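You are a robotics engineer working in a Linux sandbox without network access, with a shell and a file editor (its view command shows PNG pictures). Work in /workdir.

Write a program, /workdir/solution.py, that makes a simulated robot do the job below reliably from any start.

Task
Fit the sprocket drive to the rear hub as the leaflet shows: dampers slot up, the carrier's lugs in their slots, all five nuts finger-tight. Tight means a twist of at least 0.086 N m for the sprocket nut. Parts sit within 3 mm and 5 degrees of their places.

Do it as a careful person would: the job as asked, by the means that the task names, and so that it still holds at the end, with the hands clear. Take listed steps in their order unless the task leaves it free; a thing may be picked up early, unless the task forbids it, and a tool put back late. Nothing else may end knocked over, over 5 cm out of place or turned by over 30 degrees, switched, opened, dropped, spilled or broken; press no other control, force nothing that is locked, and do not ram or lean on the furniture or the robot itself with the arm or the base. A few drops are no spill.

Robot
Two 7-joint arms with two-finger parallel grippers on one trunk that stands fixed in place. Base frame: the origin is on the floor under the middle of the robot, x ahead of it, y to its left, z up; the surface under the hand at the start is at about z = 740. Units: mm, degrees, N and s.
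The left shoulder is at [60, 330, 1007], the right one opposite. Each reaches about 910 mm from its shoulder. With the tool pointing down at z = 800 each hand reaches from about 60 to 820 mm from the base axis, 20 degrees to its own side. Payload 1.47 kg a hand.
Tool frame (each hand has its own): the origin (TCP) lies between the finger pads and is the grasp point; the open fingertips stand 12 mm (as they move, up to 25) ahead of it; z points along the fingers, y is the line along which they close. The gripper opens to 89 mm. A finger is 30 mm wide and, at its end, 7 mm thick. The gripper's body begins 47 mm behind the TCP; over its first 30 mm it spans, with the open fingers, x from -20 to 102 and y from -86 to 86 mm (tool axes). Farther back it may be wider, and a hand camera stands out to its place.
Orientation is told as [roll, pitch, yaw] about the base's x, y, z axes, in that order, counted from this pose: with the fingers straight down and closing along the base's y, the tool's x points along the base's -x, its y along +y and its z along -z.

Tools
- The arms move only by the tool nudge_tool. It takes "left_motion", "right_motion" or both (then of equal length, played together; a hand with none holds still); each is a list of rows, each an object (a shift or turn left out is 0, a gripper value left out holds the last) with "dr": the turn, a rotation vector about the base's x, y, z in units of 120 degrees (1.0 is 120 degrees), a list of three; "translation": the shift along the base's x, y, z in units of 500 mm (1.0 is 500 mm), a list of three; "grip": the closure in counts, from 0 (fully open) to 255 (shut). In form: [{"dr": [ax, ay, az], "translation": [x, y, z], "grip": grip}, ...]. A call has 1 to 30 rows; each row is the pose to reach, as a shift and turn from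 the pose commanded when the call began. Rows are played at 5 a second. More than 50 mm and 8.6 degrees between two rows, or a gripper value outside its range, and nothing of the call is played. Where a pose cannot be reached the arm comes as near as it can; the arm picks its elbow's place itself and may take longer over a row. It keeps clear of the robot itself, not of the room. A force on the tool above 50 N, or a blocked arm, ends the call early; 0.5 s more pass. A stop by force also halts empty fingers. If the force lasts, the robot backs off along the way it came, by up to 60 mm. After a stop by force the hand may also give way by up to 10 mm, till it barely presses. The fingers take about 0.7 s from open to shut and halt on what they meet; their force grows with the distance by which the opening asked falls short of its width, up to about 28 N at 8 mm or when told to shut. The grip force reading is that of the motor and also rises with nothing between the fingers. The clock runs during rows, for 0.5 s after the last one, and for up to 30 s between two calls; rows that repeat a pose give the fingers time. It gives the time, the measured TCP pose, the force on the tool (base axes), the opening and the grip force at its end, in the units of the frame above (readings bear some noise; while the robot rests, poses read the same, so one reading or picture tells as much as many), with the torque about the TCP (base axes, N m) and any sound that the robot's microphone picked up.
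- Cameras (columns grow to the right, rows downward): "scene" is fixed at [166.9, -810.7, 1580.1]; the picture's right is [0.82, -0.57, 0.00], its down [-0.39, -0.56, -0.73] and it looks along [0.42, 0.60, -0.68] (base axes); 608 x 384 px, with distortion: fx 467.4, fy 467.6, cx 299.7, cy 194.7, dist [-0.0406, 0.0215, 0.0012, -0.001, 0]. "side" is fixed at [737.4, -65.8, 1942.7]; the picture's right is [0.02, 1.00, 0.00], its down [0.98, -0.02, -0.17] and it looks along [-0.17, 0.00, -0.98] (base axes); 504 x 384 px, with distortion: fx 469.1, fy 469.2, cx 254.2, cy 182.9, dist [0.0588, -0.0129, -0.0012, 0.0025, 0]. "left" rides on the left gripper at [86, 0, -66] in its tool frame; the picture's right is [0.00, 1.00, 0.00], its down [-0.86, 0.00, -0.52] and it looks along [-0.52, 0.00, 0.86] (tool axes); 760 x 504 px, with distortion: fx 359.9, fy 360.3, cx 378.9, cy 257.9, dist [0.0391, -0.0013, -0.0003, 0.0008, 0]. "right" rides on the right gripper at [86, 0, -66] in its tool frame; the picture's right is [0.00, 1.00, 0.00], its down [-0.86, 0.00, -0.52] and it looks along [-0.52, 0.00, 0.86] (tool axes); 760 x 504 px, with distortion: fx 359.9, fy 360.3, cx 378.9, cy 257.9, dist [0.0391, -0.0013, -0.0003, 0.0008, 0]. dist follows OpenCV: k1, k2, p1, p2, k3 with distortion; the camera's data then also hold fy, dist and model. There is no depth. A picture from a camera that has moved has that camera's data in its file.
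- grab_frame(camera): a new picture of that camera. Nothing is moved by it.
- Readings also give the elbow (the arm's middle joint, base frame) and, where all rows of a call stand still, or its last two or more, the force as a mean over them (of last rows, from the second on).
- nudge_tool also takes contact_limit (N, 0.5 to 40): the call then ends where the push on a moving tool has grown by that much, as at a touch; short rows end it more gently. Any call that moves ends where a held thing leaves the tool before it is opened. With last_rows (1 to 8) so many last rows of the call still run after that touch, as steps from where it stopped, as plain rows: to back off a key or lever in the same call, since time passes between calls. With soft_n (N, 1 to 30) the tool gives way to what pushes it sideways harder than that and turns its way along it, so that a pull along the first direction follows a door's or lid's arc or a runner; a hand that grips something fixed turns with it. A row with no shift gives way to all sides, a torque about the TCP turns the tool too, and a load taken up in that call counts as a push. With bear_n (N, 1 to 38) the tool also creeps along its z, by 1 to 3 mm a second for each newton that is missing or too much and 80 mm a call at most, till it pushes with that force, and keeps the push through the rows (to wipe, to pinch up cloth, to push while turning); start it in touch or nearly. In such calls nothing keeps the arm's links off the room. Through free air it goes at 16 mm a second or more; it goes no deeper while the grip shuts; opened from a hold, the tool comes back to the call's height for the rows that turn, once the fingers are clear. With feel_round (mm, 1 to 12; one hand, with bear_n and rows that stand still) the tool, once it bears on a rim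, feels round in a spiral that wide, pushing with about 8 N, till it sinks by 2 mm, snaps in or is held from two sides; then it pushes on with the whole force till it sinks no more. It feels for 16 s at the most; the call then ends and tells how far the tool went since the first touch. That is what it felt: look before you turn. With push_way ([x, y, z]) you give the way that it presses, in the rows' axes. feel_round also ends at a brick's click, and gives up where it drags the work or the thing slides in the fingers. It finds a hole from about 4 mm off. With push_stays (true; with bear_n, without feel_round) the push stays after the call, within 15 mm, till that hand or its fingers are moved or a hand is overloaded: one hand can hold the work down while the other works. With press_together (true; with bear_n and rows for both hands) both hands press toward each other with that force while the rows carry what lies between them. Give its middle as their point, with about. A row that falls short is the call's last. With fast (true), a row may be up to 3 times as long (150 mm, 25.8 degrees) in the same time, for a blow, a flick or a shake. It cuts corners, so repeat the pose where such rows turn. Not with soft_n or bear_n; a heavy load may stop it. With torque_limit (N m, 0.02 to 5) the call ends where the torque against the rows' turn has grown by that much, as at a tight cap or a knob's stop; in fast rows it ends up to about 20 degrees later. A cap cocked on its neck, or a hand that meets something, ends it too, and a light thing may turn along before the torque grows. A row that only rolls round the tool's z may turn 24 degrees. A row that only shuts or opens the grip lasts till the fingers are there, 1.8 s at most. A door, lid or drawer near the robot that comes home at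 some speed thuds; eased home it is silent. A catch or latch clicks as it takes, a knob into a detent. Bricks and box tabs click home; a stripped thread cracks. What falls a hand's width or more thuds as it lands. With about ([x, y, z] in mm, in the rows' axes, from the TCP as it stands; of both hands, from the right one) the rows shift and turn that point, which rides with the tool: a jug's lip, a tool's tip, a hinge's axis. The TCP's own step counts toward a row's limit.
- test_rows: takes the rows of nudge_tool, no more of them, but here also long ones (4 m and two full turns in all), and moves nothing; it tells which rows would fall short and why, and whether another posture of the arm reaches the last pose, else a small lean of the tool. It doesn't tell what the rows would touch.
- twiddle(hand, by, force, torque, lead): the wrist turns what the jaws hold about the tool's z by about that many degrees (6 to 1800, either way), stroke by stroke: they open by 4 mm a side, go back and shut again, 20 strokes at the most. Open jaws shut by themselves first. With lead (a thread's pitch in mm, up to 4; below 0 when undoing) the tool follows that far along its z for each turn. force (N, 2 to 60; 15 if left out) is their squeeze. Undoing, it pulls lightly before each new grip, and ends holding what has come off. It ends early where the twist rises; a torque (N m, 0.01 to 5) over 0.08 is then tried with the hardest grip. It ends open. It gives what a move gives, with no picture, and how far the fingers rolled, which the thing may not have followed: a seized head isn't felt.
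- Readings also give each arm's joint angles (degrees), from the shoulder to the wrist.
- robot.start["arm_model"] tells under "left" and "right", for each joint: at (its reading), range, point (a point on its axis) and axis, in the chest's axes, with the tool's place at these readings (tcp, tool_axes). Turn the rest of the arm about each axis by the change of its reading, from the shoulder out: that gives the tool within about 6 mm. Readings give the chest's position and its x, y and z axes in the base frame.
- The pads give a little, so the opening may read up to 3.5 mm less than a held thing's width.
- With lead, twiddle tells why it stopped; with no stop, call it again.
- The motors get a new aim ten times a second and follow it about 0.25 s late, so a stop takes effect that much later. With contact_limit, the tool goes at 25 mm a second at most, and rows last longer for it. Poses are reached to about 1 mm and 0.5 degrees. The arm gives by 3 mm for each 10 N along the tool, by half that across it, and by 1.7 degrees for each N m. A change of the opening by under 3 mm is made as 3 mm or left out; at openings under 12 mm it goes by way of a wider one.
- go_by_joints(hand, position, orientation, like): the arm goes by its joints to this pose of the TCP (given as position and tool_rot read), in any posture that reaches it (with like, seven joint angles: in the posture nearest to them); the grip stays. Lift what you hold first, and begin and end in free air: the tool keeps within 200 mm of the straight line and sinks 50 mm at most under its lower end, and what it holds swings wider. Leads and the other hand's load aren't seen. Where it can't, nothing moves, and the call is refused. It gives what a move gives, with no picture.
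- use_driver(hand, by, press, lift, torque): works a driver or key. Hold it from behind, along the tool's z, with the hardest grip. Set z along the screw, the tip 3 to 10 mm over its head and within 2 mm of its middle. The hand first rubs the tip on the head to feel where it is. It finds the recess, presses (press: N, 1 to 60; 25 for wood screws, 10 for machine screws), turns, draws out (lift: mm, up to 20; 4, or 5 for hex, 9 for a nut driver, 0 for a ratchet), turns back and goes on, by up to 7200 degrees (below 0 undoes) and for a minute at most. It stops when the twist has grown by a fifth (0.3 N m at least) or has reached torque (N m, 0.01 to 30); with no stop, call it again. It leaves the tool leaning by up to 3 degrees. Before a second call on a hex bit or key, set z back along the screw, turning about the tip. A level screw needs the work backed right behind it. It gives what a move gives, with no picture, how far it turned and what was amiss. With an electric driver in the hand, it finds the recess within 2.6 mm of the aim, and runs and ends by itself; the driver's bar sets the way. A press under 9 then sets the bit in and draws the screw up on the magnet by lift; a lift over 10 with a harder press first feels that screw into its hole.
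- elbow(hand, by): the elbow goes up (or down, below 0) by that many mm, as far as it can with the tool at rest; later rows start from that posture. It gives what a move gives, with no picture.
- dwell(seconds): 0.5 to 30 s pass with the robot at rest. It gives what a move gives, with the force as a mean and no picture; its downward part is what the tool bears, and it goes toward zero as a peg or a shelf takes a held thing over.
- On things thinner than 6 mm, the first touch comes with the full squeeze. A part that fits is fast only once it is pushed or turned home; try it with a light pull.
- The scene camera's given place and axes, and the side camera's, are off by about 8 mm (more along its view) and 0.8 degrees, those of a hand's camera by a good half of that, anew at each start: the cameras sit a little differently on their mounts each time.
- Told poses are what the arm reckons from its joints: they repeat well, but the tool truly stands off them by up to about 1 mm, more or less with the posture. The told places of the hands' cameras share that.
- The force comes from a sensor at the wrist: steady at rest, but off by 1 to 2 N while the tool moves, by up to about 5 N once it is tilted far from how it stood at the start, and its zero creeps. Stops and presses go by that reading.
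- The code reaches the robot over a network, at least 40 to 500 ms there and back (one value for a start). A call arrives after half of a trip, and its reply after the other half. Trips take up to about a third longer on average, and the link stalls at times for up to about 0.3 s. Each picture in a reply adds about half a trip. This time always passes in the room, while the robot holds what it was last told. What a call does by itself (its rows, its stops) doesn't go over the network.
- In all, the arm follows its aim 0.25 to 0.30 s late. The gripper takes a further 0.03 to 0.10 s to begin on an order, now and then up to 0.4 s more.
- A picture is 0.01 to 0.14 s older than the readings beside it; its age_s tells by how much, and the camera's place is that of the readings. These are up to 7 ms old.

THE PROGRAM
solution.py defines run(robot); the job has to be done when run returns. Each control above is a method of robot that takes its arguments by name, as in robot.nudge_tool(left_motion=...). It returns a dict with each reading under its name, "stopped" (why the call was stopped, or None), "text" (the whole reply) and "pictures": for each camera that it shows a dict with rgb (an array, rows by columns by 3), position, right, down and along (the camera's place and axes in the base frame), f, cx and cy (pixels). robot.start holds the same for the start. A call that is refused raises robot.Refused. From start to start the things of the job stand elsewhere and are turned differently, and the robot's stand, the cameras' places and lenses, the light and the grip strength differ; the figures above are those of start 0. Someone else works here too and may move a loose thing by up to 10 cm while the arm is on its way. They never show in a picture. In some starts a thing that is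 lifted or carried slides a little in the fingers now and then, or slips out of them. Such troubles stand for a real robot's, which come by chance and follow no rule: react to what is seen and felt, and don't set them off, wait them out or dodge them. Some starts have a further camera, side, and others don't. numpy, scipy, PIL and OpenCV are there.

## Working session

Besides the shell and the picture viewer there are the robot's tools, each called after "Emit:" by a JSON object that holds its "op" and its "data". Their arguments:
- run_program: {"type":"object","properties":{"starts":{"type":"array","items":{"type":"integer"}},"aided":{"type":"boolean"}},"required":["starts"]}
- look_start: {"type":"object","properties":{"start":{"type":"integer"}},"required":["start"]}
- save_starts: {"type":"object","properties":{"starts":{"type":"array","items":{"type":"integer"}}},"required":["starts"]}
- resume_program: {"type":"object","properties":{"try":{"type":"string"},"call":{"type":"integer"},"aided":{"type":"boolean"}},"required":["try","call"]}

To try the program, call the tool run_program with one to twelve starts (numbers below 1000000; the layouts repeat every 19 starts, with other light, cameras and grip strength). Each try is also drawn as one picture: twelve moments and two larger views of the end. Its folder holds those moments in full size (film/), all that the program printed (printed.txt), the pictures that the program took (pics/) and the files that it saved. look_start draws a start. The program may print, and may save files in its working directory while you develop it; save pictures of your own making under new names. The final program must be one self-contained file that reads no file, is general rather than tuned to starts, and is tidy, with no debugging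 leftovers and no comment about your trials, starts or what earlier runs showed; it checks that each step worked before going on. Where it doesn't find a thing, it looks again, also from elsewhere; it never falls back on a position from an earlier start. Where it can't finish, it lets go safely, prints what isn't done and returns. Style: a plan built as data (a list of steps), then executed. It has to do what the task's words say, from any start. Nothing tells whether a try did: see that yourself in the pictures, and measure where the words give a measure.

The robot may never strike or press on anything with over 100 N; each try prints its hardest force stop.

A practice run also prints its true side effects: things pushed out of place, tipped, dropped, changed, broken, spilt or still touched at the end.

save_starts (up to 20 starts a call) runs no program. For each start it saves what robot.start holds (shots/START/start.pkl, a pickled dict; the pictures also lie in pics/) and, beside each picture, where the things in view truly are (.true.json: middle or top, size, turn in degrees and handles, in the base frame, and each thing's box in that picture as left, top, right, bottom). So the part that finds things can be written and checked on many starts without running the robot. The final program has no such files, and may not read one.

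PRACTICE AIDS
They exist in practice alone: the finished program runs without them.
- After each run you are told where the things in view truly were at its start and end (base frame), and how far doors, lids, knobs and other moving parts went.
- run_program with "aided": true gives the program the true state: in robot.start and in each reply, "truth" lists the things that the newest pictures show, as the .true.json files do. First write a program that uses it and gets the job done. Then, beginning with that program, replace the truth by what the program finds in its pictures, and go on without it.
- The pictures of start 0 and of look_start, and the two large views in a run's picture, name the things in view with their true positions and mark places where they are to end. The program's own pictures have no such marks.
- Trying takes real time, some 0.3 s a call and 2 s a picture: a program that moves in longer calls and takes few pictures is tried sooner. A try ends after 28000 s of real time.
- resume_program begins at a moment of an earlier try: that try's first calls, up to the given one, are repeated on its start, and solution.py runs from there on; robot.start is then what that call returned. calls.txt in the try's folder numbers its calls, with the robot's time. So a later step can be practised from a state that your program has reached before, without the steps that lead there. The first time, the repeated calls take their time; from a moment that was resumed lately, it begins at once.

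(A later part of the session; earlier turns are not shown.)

```bash
cd /workdir; cat src/*.py
```

```text
import math
from collections import namedtuple

import cv2
import numpy as np
from scipy import ndimage
from scipy.spatial.transform import Rotation

HANDS = ("left", "right")
TABLE_Z = 740.0
UP = np.array([0.0, 0.0, 1.0])
FIFTHS = 72.0 * np.arange(5)


# ---------------------------------------------------------------- poses (4 x 4)

def turn(vector):
    return Rotation.from_rotvec(np.asarray(vector, float), degrees=True).as_matrix()


def turn_between(a, b):
    """The rotation vector, in degrees, that takes pose a's axes to pose b's."""
    return Rotation.from_matrix(b[:3, :3] @ a[:3, :3].T).as_rotvec(degrees=True)


def pose(at=(0, 0, 0), yaw=0.0, axes=None):
    result = np.eye(4)
    c, s = math.cos(math.radians(yaw)), math.sin(math.radians(yaw))
    result[:3, :3] = [[c, -s, 0], [s, c, 0], [0, 0, 1]] if axes is None else axes
    result[:3, 3] = at
    return result


def inverse(frame):
    return pose(-frame[:3, 3] @ frame[:3, :3], axes=frame[:3, :3].T)


def apply(frame, points):
    return np.asarray(points, float) @ frame[:3, :3].T + frame[:3, 3]


def moved(frame, shift=(0, 0, 0), rotation=None):
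    """The pose shifted, and turned about its own origin, in the outer axes."""
    axes = frame[:3, :3] if rotation is None else turn(rotation) @ frame[:3, :3]
    return pose(frame[:3, 3] + shift, axes=axes)


def raised(frame, height):
    return moved(frame, height * UP)


def yaw_of(frame):
    return math.degrees(math.atan2(frame[1, 0], frame[0, 0]))


def tilt_of(frame):
    return math.degrees(math.acos(np.clip(frame[2, 2], -1, 1)))


def wrap(angle, period=360.0):
    return (angle + period / 2) % period - period / 2


def polar(radius, angle, z=0.0):
    a = np.radians(angle)
    return np.stack(np.broadcast_arrays(radius * np.cos(a), radius * np.sin(a), z), -1).astype(float)


def length(vector):
    return float(np.linalg.norm(vector))


def apart(a, b):
    """The level distance between two poses."""
    return length(a[:2, 3] - b[:2, 3])


# ---------------------------------------------------------------- shapes of the parts

def arc(radius, z, start=0.0, end=360.0, centre=(0, 0, 0), spacing=2.5):
    count = max(2, round(math.radians(end - start) * radius / spacing))
    angles = start + (end - start) * (np.arange(count) + 0.5) / count
    return np.hstack([polar(radius, angles, z) + centre, polar(1.0, angles + 90)])


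def line(a, b, spacing=2.0):
    a, b = np.asarray(a, float), np.asarray(b, float)
    count = max(2, round(length(b - a) / spacing))
    points = a + np.outer((np.arange(count) + 0.5) / count, b - a)
    return np.hstack([points, np.tile((b - a) / length(b - a), (count, 1))])


def repeated(curve, angles):
    return np.vstack([(curve.reshape(-1, 3) @ turn(a * UP).T).reshape(-1, 6) for a in angles])


def folded(points, period, phase=0.0):
    """Radius, and the coordinates in the nearest of the sectors that repeat round z."""
    radius = np.hypot(points[..., 0], points[..., 1])
    angle = np.radians(wrap(np.degrees(np.arctan2(points[..., 1], points[..., 0])) - phase, period))
    return radius, radius * np.cos(angle), np.abs(radius * np.sin(angle)), points[..., 2]


class Shape:
    """A part's edges (points with tangents), its upright cylinders and its solid."""

    STEPS = np.r_[1.2, 2.0, np.arange(3.0, 30, 2.0), np.arange(30.0, 150, 5.0)]

    def __init__(self, curves, posts, solid):
        self.curves, self.posts, self.solid = curves, posts, solid

    def edges(self, eye):
        """All edges, with the cylinders' outlines as they appear from the eye."""
        curves = list(self.curves)
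        for centre, radius, low, high in self.posts:
            way = (eye - centre)[:2]
            heading = math.degrees(math.atan2(way[1], way[0]))
            spread = math.degrees(math.acos(min(1.0, radius / max(length(way), 1e-6))))
            for side in (-spread, spread):
                foot = centre + polar(radius, heading + side)
                curves.append(line(foot + low * UP, foot + high * UP))
        return np.vstack(curves)

    def hides(self, points, eye):
        rays = eye - points
        rays /= np.linalg.norm(rays, axis=1, keepdims=True)
        return self.solid(points[:, None] + self.STEPS[:, None] * rays[:, None]).any(axis=1)


# ---------------------------------------------------------------- pictures

class View:
    """A hand camera's picture; mount is the camera's pose on the tool, shared by the hand's views."""

    def __init__(self, picture, mount, tool, opening):
        self.mount, self.tool, self.opening = mount, tool, opening
        self.focal = np.array([picture["f"], picture.get("fy", picture["f"])], float)
        self.middle = np.array([picture["cx"], picture["cy"]], float)
        self.dist = np.array(picture.get("dist", np.zeros(5)), float)
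        self.rgb = np.asarray(picture["rgb"])
        self.smooth = cv2.GaussianBlur(self.rgb.astype(np.float32), (0, 0), 0.7)

    @property
    def camera(self):
        return self.tool @ self.mount

    def project(self, points):
        local = apply(inverse(self.camera), points)
        depth = np.maximum(local[..., 2], 1.0)
        x, y = np.clip(local[..., 0] / depth, -2, 2), np.clip(local[..., 1] / depth, -2, 2)
        k1, k2, p1, p2, k3 = self.dist
        r2 = np.minimum(x * x + y * y, 2.2)
        gain = 1 + r2 * (k1 + r2 * (k2 + r2 * k3))
        bent = np.stack([x * gain + 2 * p1 * x * y + p2 * (r2 + 2 * x * x),
                         y * gain + 2 * p2 * x * y + p1 * (r2 + 2 * y * y)], -1)
        return bent * self.focal + self.middle

    def on_plane(self, pixels, z):
        matrix = np.array([[self.focal[0], 0, self.middle[0]], [0, self.focal[1], self.middle[1]], [0, 0, 1]])
        flat = cv2.undistortPoints(np.asarray(pixels, float).reshape(-1, 1, 2), matrix, self.dist)[:, 0]
        camera = self.camera
        rays = np.c_[flat, np.ones(len(flat))] @ camera[:3, :3].T
        return camera[:3, 3] + rays * ((z - camera[2, 3]) / np.minimum(rays[:, 2:], -1e-3))

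    def shows(self, pixels):
        rows, columns = self.rgb.shape[:2]
        return (pixels[...,0]>4)&(pixels[...,0]<columns-5)&(pixels[...,1]>4)&(pixels[...,1]<rows-5)


def sample(image, pixels):
    grid = np.asarray(pixels, np.float32)
    flat = grid.reshape(-1, grid.shape[-2], 2)
    values = cv2.remap(image, flat, None, cv2.INTER_LINEAR)
    return values.reshape(grid.shape[:-1] + image.shape[2:])


Edges = namedtuple("Edges", "points pixels normals index")


def visible_edges(view, shape, frame, others=()):
    """The shape's edge points that the view shows; others are (shape, pose) that may hide them."""
    eye = view.camera[:3, 3]
    edges = shape.edges(apply(inverse(frame), eye))
    points = apply(frame, edges[:, :3])
    pixels = view.project(points)
    along = view.project(points + 0.5 * edges[:, 3:] @ frame[:3, :3].T) - pixels
    size = np.linalg.norm(along, axis=1)
    keep = view.shows(pixels) & (size > 0.2 * np.median(size))
    for cover, place in [(shape, frame), *others]:
        back = inverse(place)
        keep[keep] = ~cover.hides(apply(back, points[keep]), apply(back, eye))
    normals = along[keep][:, ::-1] * [1, -1] / size[keep, None]
    return Edges(points[keep], pixels[keep], normals, np.flatnonzero(keep))


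def find_edges(view, edges, reach):
    """For each edge point, the offset along its normal to the picture's edge, and its strength."""
    steps = np.arange(-reach - 1, reach + 1.01, 0.5)
    across = edges.pixels[:, None] + steps[:, None] * edges.normals[:, None]
    beside = edges.normals[:, None, ::-1] * [1, -1]
    profile = sum(sample(view.smooth, across + k * beside) for k in (-1.2, 0, 1.2)) / 3
    slope = np.linalg.norm(profile[:, 2:] - profile[:, :-2], axis=2)
    contrast = slope / (2.5 + 0.03 * profile[:, 1:-1].mean(axis=2))
    before, here, after = slope[:, :-2], slope[:, 1:-1], slope[:, 2:]
    strength = (contrast ** 2 / (1 + contrast ** 2))[:, 1:-1] * ((here >= before) & (here > after))
    best = np.argmax(strength * np.exp(-0.7 * (steps[2:-2] / reach) ** 2), axis=1)
    pick = (np.arange(len(best)), best)
    bend = np.minimum(before[pick] - 2 * here[pick] + after[pick], -1e-6)
    fraction = np.clip(0.5 * (before[pick] - after[pick]) / bend, -0.5, 0.5)
    return steps[2:-2][best] + 0.5 * fraction, strength[pick]


def pixel_gradients(view, edges):
    """Pixels along each edge's normal for a millimetre along each base axis."""
    shifted = view.project(edges.points[:, None] + 0.2 * np.eye(3)) - edges.pixels[:, None]
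    return np.einsum("nij,nj->ni", shifted, edges.normals) / 0.2


def grid(*spans):
    """All combinations of offsets; each span is (half width, step)."""
    axes = [np.arange(-half, half + step / 2, step) for half, step in spans]
    return np.stack(np.meshgrid(*axes, indexing="ij"), -1).reshape(-1, len(spans))


def search(shape, frame, views, shifts, yaws=(0.0,), others=(), width=1.5):
    """The shifted and turned pose whose edges best lie on those of the pictures."""
    scores = np.zeros((len(yaws), len(shifts)))
    for view in views:
        image = np.log(cv2.GaussianBlur(view.smooth, (0, 0), 0.6 * width) + 15)
        for row, yaw in zip(scores, yaws):
            edges = visible_edges(view, shape, moved(frame, rotation=yaw * frame[:3, 2]), others)
            if len(edges.index) > 8:
                pixels = view.project(edges.points + shifts[:, None])
                step = sample(image, pixels + width * edges.normals) - sample(image, pixels - width * edges.normals)
                step = np.linalg.norm(step, axis=2) * view.shows(pixels)
                row += (step / (step + 0.25)).mean(axis=1)
    turn_index, shift_index = np.unravel_index(scores.argmax(), scores.shape)
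    return moved(frame, shifts[shift_index], yaws[turn_index] * frame[:3, 2])


# ---------------------------------------------------------------- arms

FINGERS_DOWN = np.diag([-1.0, 1.0, -1.0])
WIDE_OPEN = 89.0


def tip_length(opening):
    """How far the fingertips stand ahead of the TCP; they swing on 55 mm links."""
    return math.sqrt(55.0 ** 2 - (opening / 2 - 9.5) ** 2) - 30.4


def hand_pose(at, yaw, lean=(0, 0, 0)):
    return pose(at, axes=turn(lean) @ turn(yaw * UP) @ FINGERS_DOWN)


def yaw_and_lean(tool):
    axis = np.cross(UP, -tool[:3, 2])
    lean = axis / max(length(axis), 1e-9) * math.degrees(math.atan2(length(axis), -tool[2, 2]))
    return yaw_of(turn(-lean) @ tool[:3, :3] @ FINGERS_DOWN), lean


class Setback(Exception):
    """A step did not go as planned."""


class Arm:
    """One arm: its readings, its commanded pose, its moves and its camera."""

    def __init__(self, robot, name, readings):
        self.robot, self.name, self.readings = robot, name, readings
        self.side = 1 if name == "left" else -1
        self.shoulder = np.array(readings["chest position"]) + [60.0, 330.0 * self.side, 0.0]
        self.aim = self.tool
        self.mount = pose([86.5, 0, -65.5], axes=turn([0, -31.1, 0]) @ turn([0, 0, 90]))

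    def read(self, what):
        return np.array(self.readings[f"{self.name}_{what}"], float)

    @property
    def tool(self):
        axes = Rotation.from_euler("xyz", self.read("tool_rot"), degrees=True).as_matrix()
        return pose(self.read("position"), axes=axes @ FINGERS_DOWN)

    @property
    def opening(self):
        return float(self.read("opening"))

    def call(self, control, **arguments):
        reply = getattr(self.robot, control)(**arguments)
        self.readings.update(reply)
        return reply

    def look(self):
        picture = self.robot.grab_frame(camera=self.name)["pictures"][self.name]
        return View(picture, self.mount, self.tool, self.opening)

    def heading(self, point):
        way = point[:2] - self.shoulder[:2]
        return math.degrees(math.atan2(way[1], way[0]))

    def spin(self, tool, near=160.0):
        """The tool's yaw against the line from the shoulder: about the last joint's angle plus 180."""
        return near + wrap(self.side * (yaw_and_lean(tool)[0] - self.heading(tool[:3, 3])) - near)

    def way(self, goals, step=40.0, swing=8.0):
        """Poses from the commanded one through the goals, turning the way that the wrist allows."""
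        def state(tool, spin):
            return np.r_[tool[:3, 3], self.heading(tool[:3, 3]) + self.side * spin, yaw_and_lean(tool)[1]]

        spin = self.spin(self.aim, self.read("joint angles")[6] + 160)
        here, poses = state(self.aim, spin), []
        for goal in goals:
            close = self.spin(goal, spin)
            spin = close if abs(close - spin) < 20 else self.spin(goal)
            change = state(goal, spin) - here
            count = max(1, math.ceil(max(length(change[:3]) / step, length(change[3:]) / swing)))
            for k in range(1, count + 1):
                at = here + change * k / count
                poses.append(hand_pose(at[:3], at[3], at[4:]))
            here = here + change
        return poses

    def rows(self, poses):
        return [{"translation": ((p[:3, 3] - self.aim[:3, 3]) / 500).tolist(),
                 "dr": (turn_between(self.aim, p) / 120).tolist()} for p in poses]

    def play(self, poses, opening=None, **options):
        """Plays the poses as rows; true if the robot stopped them early."""
        while poses:
            count = next((i for i, p in enumerate(poses[:30]) if length(turn_between(self.aim, p)) > 170), 30)
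            batch, poses = poses[:count], poses[count:]
            rows = self.rows(batch)
            if opening is not None:
                rows[0]["grip"] = int(np.clip(round((WIDE_OPEN - opening) / 0.3515), 0, 255)) if opening else 255
            reply = self.call("nudge_tool", **{f"{self.name}_motion": rows}, **options)
            self.aim = batch[-1]
            if reply["stopped"] or "bear_n" in options:
                self.aim = self.tool
                return True
        if length(self.read("force")) < 1.5 and length(self.tool[:3, 3] - self.aim[:3, 3]) > 1.3:
            self.aim = self.tool
        return False

    def is_at(self, goal):
        return length(self.tool[:3, 3] - goal[:3, 3]) < 4 and length(turn_between(self.tool, goal)) < 2.5

    def grip(self, opening):
        self.play([self.aim], opening)
        return self.opening
```

```bash
cd /workdir; cat dev/load.py dev/models.py dev/logwrap.py dev/e3.py dev/pics.py
```

```text
import glob,pickle,os
exec(''.join(open(f).read() for f in sorted(glob.glob('/workdir/src/*.py'))))
DOWN_=np.diag([-1.,1,-1])
def mkview(p,mounts,hand=None):
    h=hand or p.get('hand'); st=p['state']
    tool=pose(st[h+'_position'],axes=Rotation.from_euler('xyz',st[h+'_tool_rot'],degrees=True).as_matrix()@DOWN_)
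    v=View(p,mounts[h],tool,st[h+'_opening']); v.hand=h; return v
def draw(v,shape,T,others=(),sc=2,pad=20,gamma=.7,size=None):
    e=visible_edges(v,shape,T,others)
    if len(e.pixels)==0: return np.zeros((size or 100,size or 100,3),np.uint8)
    c=(e.pixels.min(0)+e.pixels.max(0))/2; half=(np.ptp(e.pixels,axis=0).max()/2+pad)
    if size: sc=size/2/half
    n=size or int(2*half*sc)
    M=np.array([[sc,0,n/2-c[0]*sc],[0,sc,n/2-c[1]*sc]])
    im=cv2.warpAffine(((v.rgb[:,:,::-1]/255.)**gamma*255).astype(np.uint8),M,(n,n),flags=cv2.INTER_CUBIC)
    for q in e.pixels@M[:,:2].T+M[:,2]: cv2.circle(im,(int(q[0]*8),int(q[1]*8)),7,(0,0,255),-1,cv2.LINE_AA,3)
    return im[::-1,::-1].copy()
def sheet(ims,cols,name='/workdir/v/a.png'):
    ims=list(ims)
    while len(ims)%cols: ims.append(ims[0]*0)
    cv2.imwrite(name,np.vstack([np.hstack(ims[i:i+cols]) for i in range(0,len(ims),cols)]))
def dimfit(shape,Ts,groups,mounts,free,reaches,fitdims=True,fitmount=True,names=None,fixz=(0,),verbose=True):
    """groups: list of view lists, one for each pose in Ts"""
    lab=np.concatenate([np.full(len(c),i) for i,c in enumerate(shape.curves)]); nc=len(shape.curves)
    tang=np.vstack(shape.curves)[:,3:]; keys=list(mounts); nT=len(Ts); nm=len(keys)
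    for it,reach in enumerate(reaches):
        last=it==len(reaches)-1
        J=[];r=[];w=[];vi=[];L=[]
        for k,(T,views) in enumerate(zip(Ts,groups)):
          for v in views:
            e=visible_edges(v,shape,T); off,s=find_edges(v,e,reach); g=pixel_gradients(v,e)
            j=np.zeros((len(off),6*nT+6*nm+2*nc)); j[:,6*k:6*k+3]=g; j[:,6*k+3:6*k+6]=np.radians(np.cross(e.points-T[:3,3],g))
            C=v.camera; m=6*nT+6*[i for i,a in enumerate(keys) if mounts[a] is v.mount][0]
            j[:,m:m+3]=-g@C[:3,:3]; j[:,m+3:m+6]=-np.radians(np.cross(e.points-C[:3,3],g))@C[:3,:3]
            ok=np.flatnonzero(e.index<len(lab)); l=lab[e.index[ok]]
            out=np.cross(tang[e.index[ok]],UP)@T[:3,:3].T
            j[ok,6*nT+6*nm+2*l]=(g[ok]*out).sum(1); j[ok,6*nT+6*nm+2*l+1]=g[ok]@T[:3,2]
            ll=np.full(len(off),-1); ll[ok]=l
            J.append(j);r.append(off);w.append(s);vi.append(np.full(len(off),len(vi)));L.append(ll)
        J=np.vstack(J);r=np.concatenate(r);w=np.concatenate(w);vi=np.concatenate(vi);L=np.concatenate(L)
        sig=np.r_[np.tile(free,nT),np.tile([.6,.6,.6,.07,.07,.07],nm)*fitmount,np.full(2*nc,2. if (last and fitdims) else 0)]+1e-5
        for i in fixz: sig[6*nT+6*nm+2*i+1]=1e-5
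        x=np.zeros(len(sig)); x0=x.copy()
        if fitmount: x0[6*nT:6*nT+6*nm]=-np.concatenate([np.r_[mounts[a][:3,3],turn_between(np.eye(4),mounts[a])] for a in keys])
        for _ in range(8):
            W=w/(1+((r-J@x)/max(.5,reach/4))**2)**2
            x=np.linalg.solve(J.T@(J*W[:,None])+np.diag(1/sig**2),J.T@(W*r)+x0/sig**2)
        for k in range(nT): Ts[k]=moved(Ts[k],x[6*k:6*k+3],x[6*k+3:6*k+6])
        for i,a in enumerate(keys):
            m=6*nT+6*i; mounts[a][:]=mounts[a]@pose(x[m:m+3],axes=turn(x[m+3:m+6]))
    res=r-J@x
    if verbose:
        for T in Ts: print('pose',T[:3,3].round(2),round(yaw_of(T),2),'tilt',round(tilt_of(T),2))
        for a in keys: print(a,mounts[a][:3,3].round(2),turn_between(np.eye(4),mounts[a]).round(2))
        print('median res',[round(float(np.median(abs(res[(vi==i)&(w>.5)]))),2) for i in range(vi.max()+1)])
        if fitdims:
            for i in range(nc): print(i,names[i] if names else '', 'out,dz',x[6*nT+6*nm+2*i:][:2].round(2),'n',(L==i).sum(),'good',round(float(((abs(res)<.8)*w)[L==i].mean()),2) if (L==i).any() else 0)
    return Ts

def scan(views,T,shape,rs,zs,a0=0,a1=360,rep=(0,),centre=(0,0,0)):
    """edge strength of circles over (r,z)"""
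    out=np.zeros((len(zs),len(rs)))
    ang=np.concatenate([np.linspace(a0,a1,90//len(rep),endpoint=False)+k for k in rep])
    for v in views:
        g=np.log(v.smooth+15)
        for i,z in enumerate(zs):
            P=polar(rs[:,None],ang[None],z)+centre; uv=v.project(apply(T,P)); t=v.project(apply(T,P+polar(.5,ang+90)))-uv
            n=t[...,::-1]*[1,-1]; n/=np.linalg.norm(n,axis=-1,keepdims=True)
            d=np.linalg.norm(sample(g,uv+.6*n)-sample(g,uv-.6*n),axis=-1)*v.shows(uv)
            out[i]+=(d/(d+.15)).mean(1)
    return out/len(views)
def peaks(o,rs,zs,n=12):
    m=(ndimage.maximum_filter(o,9)==o); ii=np.argwhere(m); ii=ii[np.argsort(-o[m])][:n]
    print([(round(float(rs[j]),2),round(float(zs[i]),2),round(float(o[i,j]),2)) for i,j in ii])
def heat(o,rs,zs,sc=3):
    im=cv2.applyColorMap((o/o.max()*255).astype(np.uint8),cv2.COLORMAP_TURBO); im=cv2.resize(im,None,fx=sc,fy=sc,interpolation=0)
    for j in np.flatnonzero(abs(wrap(rs,10))<1e-6): im[::4,j*sc+sc//2]=255
    for i in np.flatnonzero(abs(wrap(zs,10))<1e-6): im[i*sc+sc//2,::4]=255
    return im[::-1]
np.set_printoptions(suppress=True,linewidth=200)
_s,_c=.5165,math.sqrt(1-.5165**2)
NOM=pose([86.5,0,-65.5],axes=np.array([[0,1,0],[-_c,0,-_s],[-_s,0,_c]]).T)
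def newmounts(): return {h:NOM.copy() for h in HANDS}
def mdev(m):
    d=inverse(NOM)@m; return np.r_[d[:3,3],turn_between(np.eye(4),d)]
def paramfit(items,Ts,free,mounts,D,fit,reaches,msig=(2,2,3,.2,.2,.2),show=True):
    """items: (builder(D,view), pose key or None (tool), view, others(view), weight)"""
    tk=list(Ts); nT=len(tk); nm=len(mounts); N=6*nT+6*nm+len(fit)
    for reach in reaches:
        J=[];r=[];w=[];vi=[]
        for build,key,v,others,wt in items:
            S=build(D,v); T=v.tool if key is None else Ts[key]
            e=visible_edges(v,S,T,others(v) if others else ())
            if len(e.index)<3: continue
            off,s=find_edges(v,e,reach); g=pixel_gradients(v,e); j=np.zeros((len(off),N))
            if key is not None:
                k=tk.index(key); j[:,6*k:6*k+3]=g; j[:,6*k+3:6*k+6]=np.radians(np.cross(e.points-T[:3,3],g))
            C=v.camera; m=6*nT+6*[i for i,a in enumerate(mounts) if a is v.mount][0]
            j[:,m:m+3]=-g@C[:3,:3]; j[:,m+3:m+6]=-np.radians(np.cross(e.points-C[:3,3],g))@C[:3,:3]
            eye=apply(inverse(T),C[:3,3]); E0=S.edges(eye)
            for i,n in enumerate(fit):
                if not n.startswith(build.__name__[0]): continue
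                for eps in (1e-3,-1e-3):
                    E1=build({**D,n:D[n]+eps},v).edges(eye)
                    if len(E1)==len(E0): break
                j[:,6*nT+6*nm+i]=(((E1-E0)[e.index,:3]@T[:3,:3].T)*g).sum(1)/eps
            J.append(j);r.append(off);w.append(s*wt);vi.append(np.full(len(off),len(vi)))
        J=np.vstack(J);r=np.concatenate(r);w=np.concatenate(w);vi=np.concatenate(vi)
        sig=np.r_[np.ravel([free[k] for k in tk]),np.tile(msig,nm),np.full(len(fit),1.)]+1e-5
        x=np.zeros(N); x0=x.copy(); x0[6*nT:6*nT+6*nm]=-np.concatenate([mdev(a) for a in mounts])*(msig[0]>0)
        for _ in range(8):
            W=w/(1+((r-J@x)/max(.7,reach/3))**2)**2
            x=np.linalg.solve(J.T@(J*W[:,None])+np.diag(1/sig**2),J.T@(W*r)+x0/sig**2)
        for k,n in enumerate(tk): Ts[n]=moved(Ts[n],x[6*k:6*k+3],x[6*k+3:6*k+6])
        for i,a in enumerate(mounts):
            m=6*nT+6*i; a[:]=a@pose(x[m:m+3],axes=turn(x[m+3:m+6]))
        for i,n in enumerate(fit): D[n]+=x[6*nT+6*nm+i]
    res=r-J@x
    if show:
        for n,T in Ts.items(): print(n,T[:3,3].round(2),round(yaw_of(T),2),'tilt',round(tilt_of(T),2))
        for a in mounts: print('mount',mdev(a).round(2))
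        print('res',[round(float(np.median(abs(res[(vi==i)]))),2) for i in range(vi.max()+1)])
        print({n:round(float(D[n]),2) for n in fit})
def loadrun(run):
    d=glob.glob(f'/workdir/runs/{run}*')[0]
    P=pickle.load(open(d+'/meta.pkl','rb'))
    fs=sorted(f for f in glob.glob(d+'/pics/*.png') if not os.path.basename(f).startswith('000_'))
    fs=fs[len(fs)-len(P):]
    class Lazy(dict):
        def __missing__(s,k):
            if k!='rgb': raise KeyError(k)
            im=cv2.imread(s['file'])[:,:,::-1].copy(); assert int(im.astype(int).sum())==s['sum'],s['file']; return im
    return [Lazy(p,file=f) for p,f in zip(P,fs)]
from load import *
O=np.zeros(3)
D=dict(fw=15.,fw2=15.,ft=7.,ft2=13.,fs=12.,fz=0.,fi=0.,hro=72.,hri=66.,hb=29.3,hbz=0.,hw=2.4,hwz=-1.,hf=88.,hfz=-25.,ha=8.5,hat=5.5,haz=48.,hfl=-22.,
 dx0=31.,dy0=16.5,ds=5.7,dR=64.5,dA=32.,dh=22.,dw0=38.,dw1=58.,dwz=4.,dg=0.,
 cR=71.,cz=24.,cb=25.,cbt=22.5,ctop=41.,cbr=17.5,cbo=8.8,cp=54.,cs=5.,cst=4.,csz=41.,
 sc=25.3,si=61.,so=85.,sw=17.,sp=54.,sh=5.5,sroot=96.,stip=104.,sa=3.2,sb=.3,
 nf=11.,nfz=2.,nh=9.8,nz=11.,ni=5.,kr=14.,ki=8.8,kz=16.)
def tip(o): return -30.4+math.sqrt(55**2-(o/2-9.5)**2)
def both(c): return np.vstack([c,c*[1,-1,1,1,-1,1]])
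def fingers(D,v):
    y=v.opening/2+D['fi']; z=tip(v.opening)+D['fz']; w=D['fw']; t=D['ft']; t2=D['ft2']; s=D['fs']; w2=D['fw2']
    def solid(p):
        a=abs(p[...,1])-y; d=z-p[...,2]
        return (abs(p[...,0])<min(w,w2)-.3)&(a>.2)&(d>.2)&(a<np.where(d>s+.3,t2,t)-.3)
    c=[line([w,y+1,z],[w,y+t-1,z],1),line([w,y+t,z-1],[w,y+t,z-s+2]),line([w,y+t+1,z-s],[w,y+t2-1,z-s],1),line([w,y+t2,z-s-1],[w,y+t2,z-30]),line([w-3,y,z],[-w2+2,y,z]),line([-w2,y,z-2],[-w2,y,z-25])]
    return Shape([both(a) for a in c],[],solid)
def fmask(v):
    y=v.opening/2; z=tip(v.opening)
    def solid(p):
        a=abs(p[...,1])-y; d=z-p[...,2]
        return (abs(p[...,0])<17.5)&(a>-1)&(d>-1.5)&(a<np.where(d>10,15+np.maximum(0,d-30),9))
    return [(Shape([],[],solid),v.tool)]
def hub(D,v):
    def solid(p):
        r,x,y,z=folded(p,72)
        top=np.where(r<8.3,46,np.where((r<29)|((r>66.3)&(r<71.7))|((y<2.3)&(r<70)),-1.5,np.where(r<70,-24,np.where(r<87,-27,-200))))
        return z<top-.3
    w,z=D['hw'],D['hwz']
    return Shape([arc(D['hro'],0),arc(D['hri'],0),arc(D['hb'],D['hbz']),repeated(both(line([32,w,z],[64,w,z])),FIFTHS),arc(D['hf'],D['hfz']),arc(D['hat'],D['haz'],spacing=1.5)],[(O,D['ha'],5,40)],solid)
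def damper(D,v):
    x0,y0,s,R,A,h=[D[k] for k in('dx0','dy0','ds','dR','dA','dh')]; c=np.array([-47.5,0,0]); a0=math.degrees(math.asin(s/R))
    def solid(p):
        x=p[...,0]+47.5;y=abs(p[...,1]);z=p[...,2]; k=polar(R,A); n=np.array([-(k[1]-y0),k[0]-x0]); n/=length(n)
        return (z>.3)&(((x>x0+.3)&(y>s+.3)&(np.hypot(x,y)<R-.3)&((x-x0)*n[0]+(y-y0)*n[1]<-.3)&(z<h-.3))|((x>D['dw0']+.3)&(x<D['dw1']-.3)&(y<s+1)&(z<D['dwz']-.3)))
    cs=[]
    for z,g in((0,D['dg']),(h,0)):
        K=[polar(R+g,a0,z)+c,np.array([x0-g,s,z])+c,np.array([x0-g,y0+g*.5,z])+c,polar(R+g,A+g*.89,z)+c]
        cs+=[line(K[0],K[1]),line(K[1],K[2]),line(K[2],K[3]),arc(R+g,z,a0,A,c,2)]
    cs+=[line(k-2*UP,k-20*UP) for k in K]
    return Shape([both(a) for a in cs],[],solid)
def carrier(D,v):
    def solid(p):
        r,x,y,z=folded(p,72,36)
        top=np.where(r<8.8,0,np.where(r<24.7,D['ctop']-np.maximum(0,r-22),np.where(np.hypot(x-D['cp'],y)<4.7,D['csz']-1,np.where(r<70.5,D['cz'],-200))))
        return z<top-.4
    st=polar(D['cp'],FIFTHS+36)
    return Shape([arc(D['cR'],D['cz']),arc(D['cbr'],D['ctop'],spacing=1.5),arc(D['cbo'],D['ctop'],spacing=1.5),np.vstack([arc(D['cst'],D['csz'],centre=c,spacing=1.5) for c in st])],[(c,D['cs'],D['cz']+2,D['csz']-2) for c in st]+[(O,D['cb'],D['cz']+2,D['ctop']-4)],solid)
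def sprocket(D,v):
    def solid(p):
        r,x,y,z=folded(p,72,36)
        return (z<6.6)&(z>0)&(r<96)&(r>25.5)
    i,o,w=D['si'],D['so'],D['sw']; ai,ao=math.degrees(math.asin(w/i)),math.degrees(math.asin(w/o))
    sp=np.vstack([arc(i,7,ai,72-ai),arc(o,7,ao,72-ao),both(line(polar(i,ai,7),polar(o,ao,7))),arc(D['sh'],7,centre=(D['sp'],0,0),spacing=1.5)])
    return Shape([arc(D['sc'],7),repeated(sp,FIFTHS+36),repeated(both(line(polar(D['sroot']+1,D['sa'],7),polar(D['stip']-1,D['sb'],7),4)),np.arange(40)*9+4.5)],[],solid)
def nut(D,v):
    def solid(p):
        r,x,y,z=folded(p,60,30)
        return (r>D['ni']+.3)&(z>.2)&(((x<D['nh']*.866-.3)&(z<D['nz']-.3))|((r<D['nf']-.3)&(z<D['nfz']-.3)))
    return Shape([arc(D['nf'],0,spacing=1.5),arc(D['nf'],D['nfz'],spacing=1.5),arc(D['ni'],D['nz'],spacing=1),repeated(np.vstack([line(polar(D['nh'],0,D['nz']),polar(D['nh'],60,D['nz']),1.5),line(polar(D['nh'],0,3),polar(D['nh'],0,10),1.5)]),np.arange(6)*60)],[],solid)
def kollar(D,v):
    def solid(p):
        r,x,y,z=folded(p,60); return (r>D['ki']+.3)&(r<D['kr']-.3)&(z>.3)&(z<D['kz']-.3)
    return Shape([arc(D['kr'],0,spacing=1.5),arc(D['kr'],D['kz'],spacing=1.5),arc(D['ki'],D['kz'],spacing=1.5)],[(O,D['kr'],1,15)],solid)
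for _i,_k in enumerate(D): D[_k]+=0 if _k in('fz','fi') else .0137+.0031*(_i%7)
def coarse_mount(v):
    T=search(fingers(D,v),v.tool,[v],grid((7,1),(7,1),(15,1.5))@v.camera[:3,:3].T,width=2.5)
    v.mount[:]=inverse(T)@v.camera

import pickle, time as _time
class Logged:
    def __init__(s,r):
        s.r=r; s.start=r.start; s.Refused=r.Refused; s.last=dict(r.start); s.pics=[]; s.n=0; s.t0=_time.time()
    def __getattr__(s,name):
        def f(**k):
            s.n+=1
            r=getattr(s.r,name)(**k)
            if name=='grab_frame':
                h=k['camera']; p=dict(r['pictures'][h]); p['hand']=h; p['tag']='c%d'%s.n; p['call']=s.n; p['truth']=r.get('truth')
                p['state']={a:b for a,b in s.last.items() if a not in('pictures','text','arm_model','truth')}
                p['sum']=int(p.pop('rgb').astype(int).sum()); s.pics.append(p); print('  #%d pic %d %s'%(s.n,len(s.pics)-1,h))
            elif name=='test_rows':
                if 'every row' not in r['text']: print('  #%d test'%s.n,r['text'][:160])
            else:
                s.last.update(r); h=k.get('hand') or ('left' if 'left_motion' in k else 'right' if 'right_motion' in k else s.h); s.h=h
                extra=[l for l in r['text'].split('\n') if not l.startswith(('left','right','chest','time'))]
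                o={a:b for a,b in k.items() if 'motion' not in a and a!='hand'}
                print('  #%d'%s.n,h[0],name[:5],o or '','t',r['time'],r[h+'_position'],r[h+'_tool_rot'],'F',r[h+'_force'],'M',r[h+'_moment'],'o',r[h+'_opening'],r[h+'_finger_force'],'j',int(r[h+'_joint angles'][6]),' | '.join(extra).replace('the force on the tool changed by as much as was asked; the commanded pose now lies on the row\'s line, as far along as the tool got','touch'))
            return r
        return f
_run=run
def run(robot):
    L=Logged(robot)
    try: _run(L)
    finally:
        pickle.dump(L.pics,open('meta.pkl','wb')); print('real',round(_time.time()-L.t0)); print(' '*2500)
def run(robot):
    R=dict(robot.start); L=Arm(robot,'left',R); A=Arm(robot,'right',R)
    def go(a,*g,step=40,opening=None,**k):
        w=a.way(g,step); return a.play(w+([w[-1]]*2 if not k else []),opening,**k)
    def best(a,part,place,grasps):
        return min(grasps,key=lambda g:max(abs(a.spin(part@g)-150),abs(a.spin(place@g)-150)))
    def at(T,z): T=T.copy(); T[2,3]=z; return T
    go(A,hand_pose([330,-500,1050],-120))
    H=pose([450.07,.85,854.5],91.1)
    for k,(x,y,yaw) in enumerate([(330,311,-97),(602,445,-159),(319,138,-37),(418,429,135),(405,556,135)]):
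        print('damper',k)
        place=H@pose(yaw=36+72*k)@pose([47.6,0,-22])
        for _ in range(3):
            part=pose([x-.7,y+.8,740],yaw)
            g=best(L,part,place,[hand_pose([0,0,22-7+tip_length(32)],s) for s in(90,-90)])
            go(L,at(part@g,980),raised(part@g,25),opening=50)
            t=min([t for t in robot.grab_frame(camera='left')['truth'] if 'damper' in t['name']],key=lambda t:math.hypot(t['centre'][0]-x,t['centre'][1]-y))
            if t['centre'][:2]==[x,y]: break
            x,y,yaw=*t['centre'][:2],t['yaw']; print('MOVED')
        go(L,part@g,step=10); L.grip(0)
        go(L,at(part@g,980),at(place@g,980),raised(place@g,27))
        go(L,raised(place@g,8),step=3,contact_limit=20)
        L.grip(38); go(L,raised(place@g,60))
        press=min([place@hand_pose([0,0,22+24.6],s) for s in (0,180)],key=lambda T:abs(L.spin(T)-150))
        go(L,raised(press,60),raised(press,22),opening=19); print('PRESS')
        if k<2:
            sh=np.zeros(3)
            for z in range(14,-16,-3):
                go(L,moved(raised(press,z),sh))
                if k==1: sh+=L.read('force')*[.15,.15,0]; print(sh)
                if L.read('force')[2]>30: break
        elif k==2: L.play([L.aim]*12,bear_n=25,soft_n=2)
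        elif k==3: L.play([L.aim]*12,bear_n=25)
        else: go(L,raised(press,-15),step=3,contact_limit=35)
        go(L,raised(L.aim,50)); L.look(); go(L,at(L.aim,980)); print('END')
    L.grip(89)
    for y in (100,200): go(L,hand_pose([450,0,950],y)); L.look()
    print('carrier')
    part=pose([468,278.85,740],78.87); place=H@pose([0,0,-15],36)
    g=hand_pose([0,0,27+tip_length(50)],0)
    go(L,at(L.aim,1000),at(part@g,1000),raised(part@g,40),opening=66); L.look()
    go(L,part@g,step=10); L.grip(0); go(L,raised(part@g,40),step=15); L.look()
    go(L,at(part@g,1000),at(place@g,1000),raised(place@g,53)); L.look()
    go(L,raised(place@g,-6),step=3,contact_limit=8); L.look(); go(L,raised(place@g,-16),step=3,contact_limit=25); L.look()
    L.grip(62); go(L,raised(place@g,80)); L.look()
    go(L,at(L.aim,1050),hand_pose([330,500,1050],120))
from load import *
import sys
# pics.py run scale cols idx...
P=loadrun(sys.argv[1]); sc=float(sys.argv[2]); ims=[]
for i in map(int,sys.argv[4:]):
    im=P[i]['rgb'][:,:,::-1]
    im=im[::-1,::-1] if P[i]['hand'] in HANDS else cv2.resize(im,(760,504))
    im=cv2.resize(((im/255.)**.7*255).astype(np.uint8),None,fx=sc,fy=sc,interpolation=cv2.INTER_AREA); cv2.putText(im,f"{i} {P[i]['tag']}",(5,20),0,.6,(0,255,255),2); ims.append(im)
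sheet(ims,int(sys.argv[3]))
```

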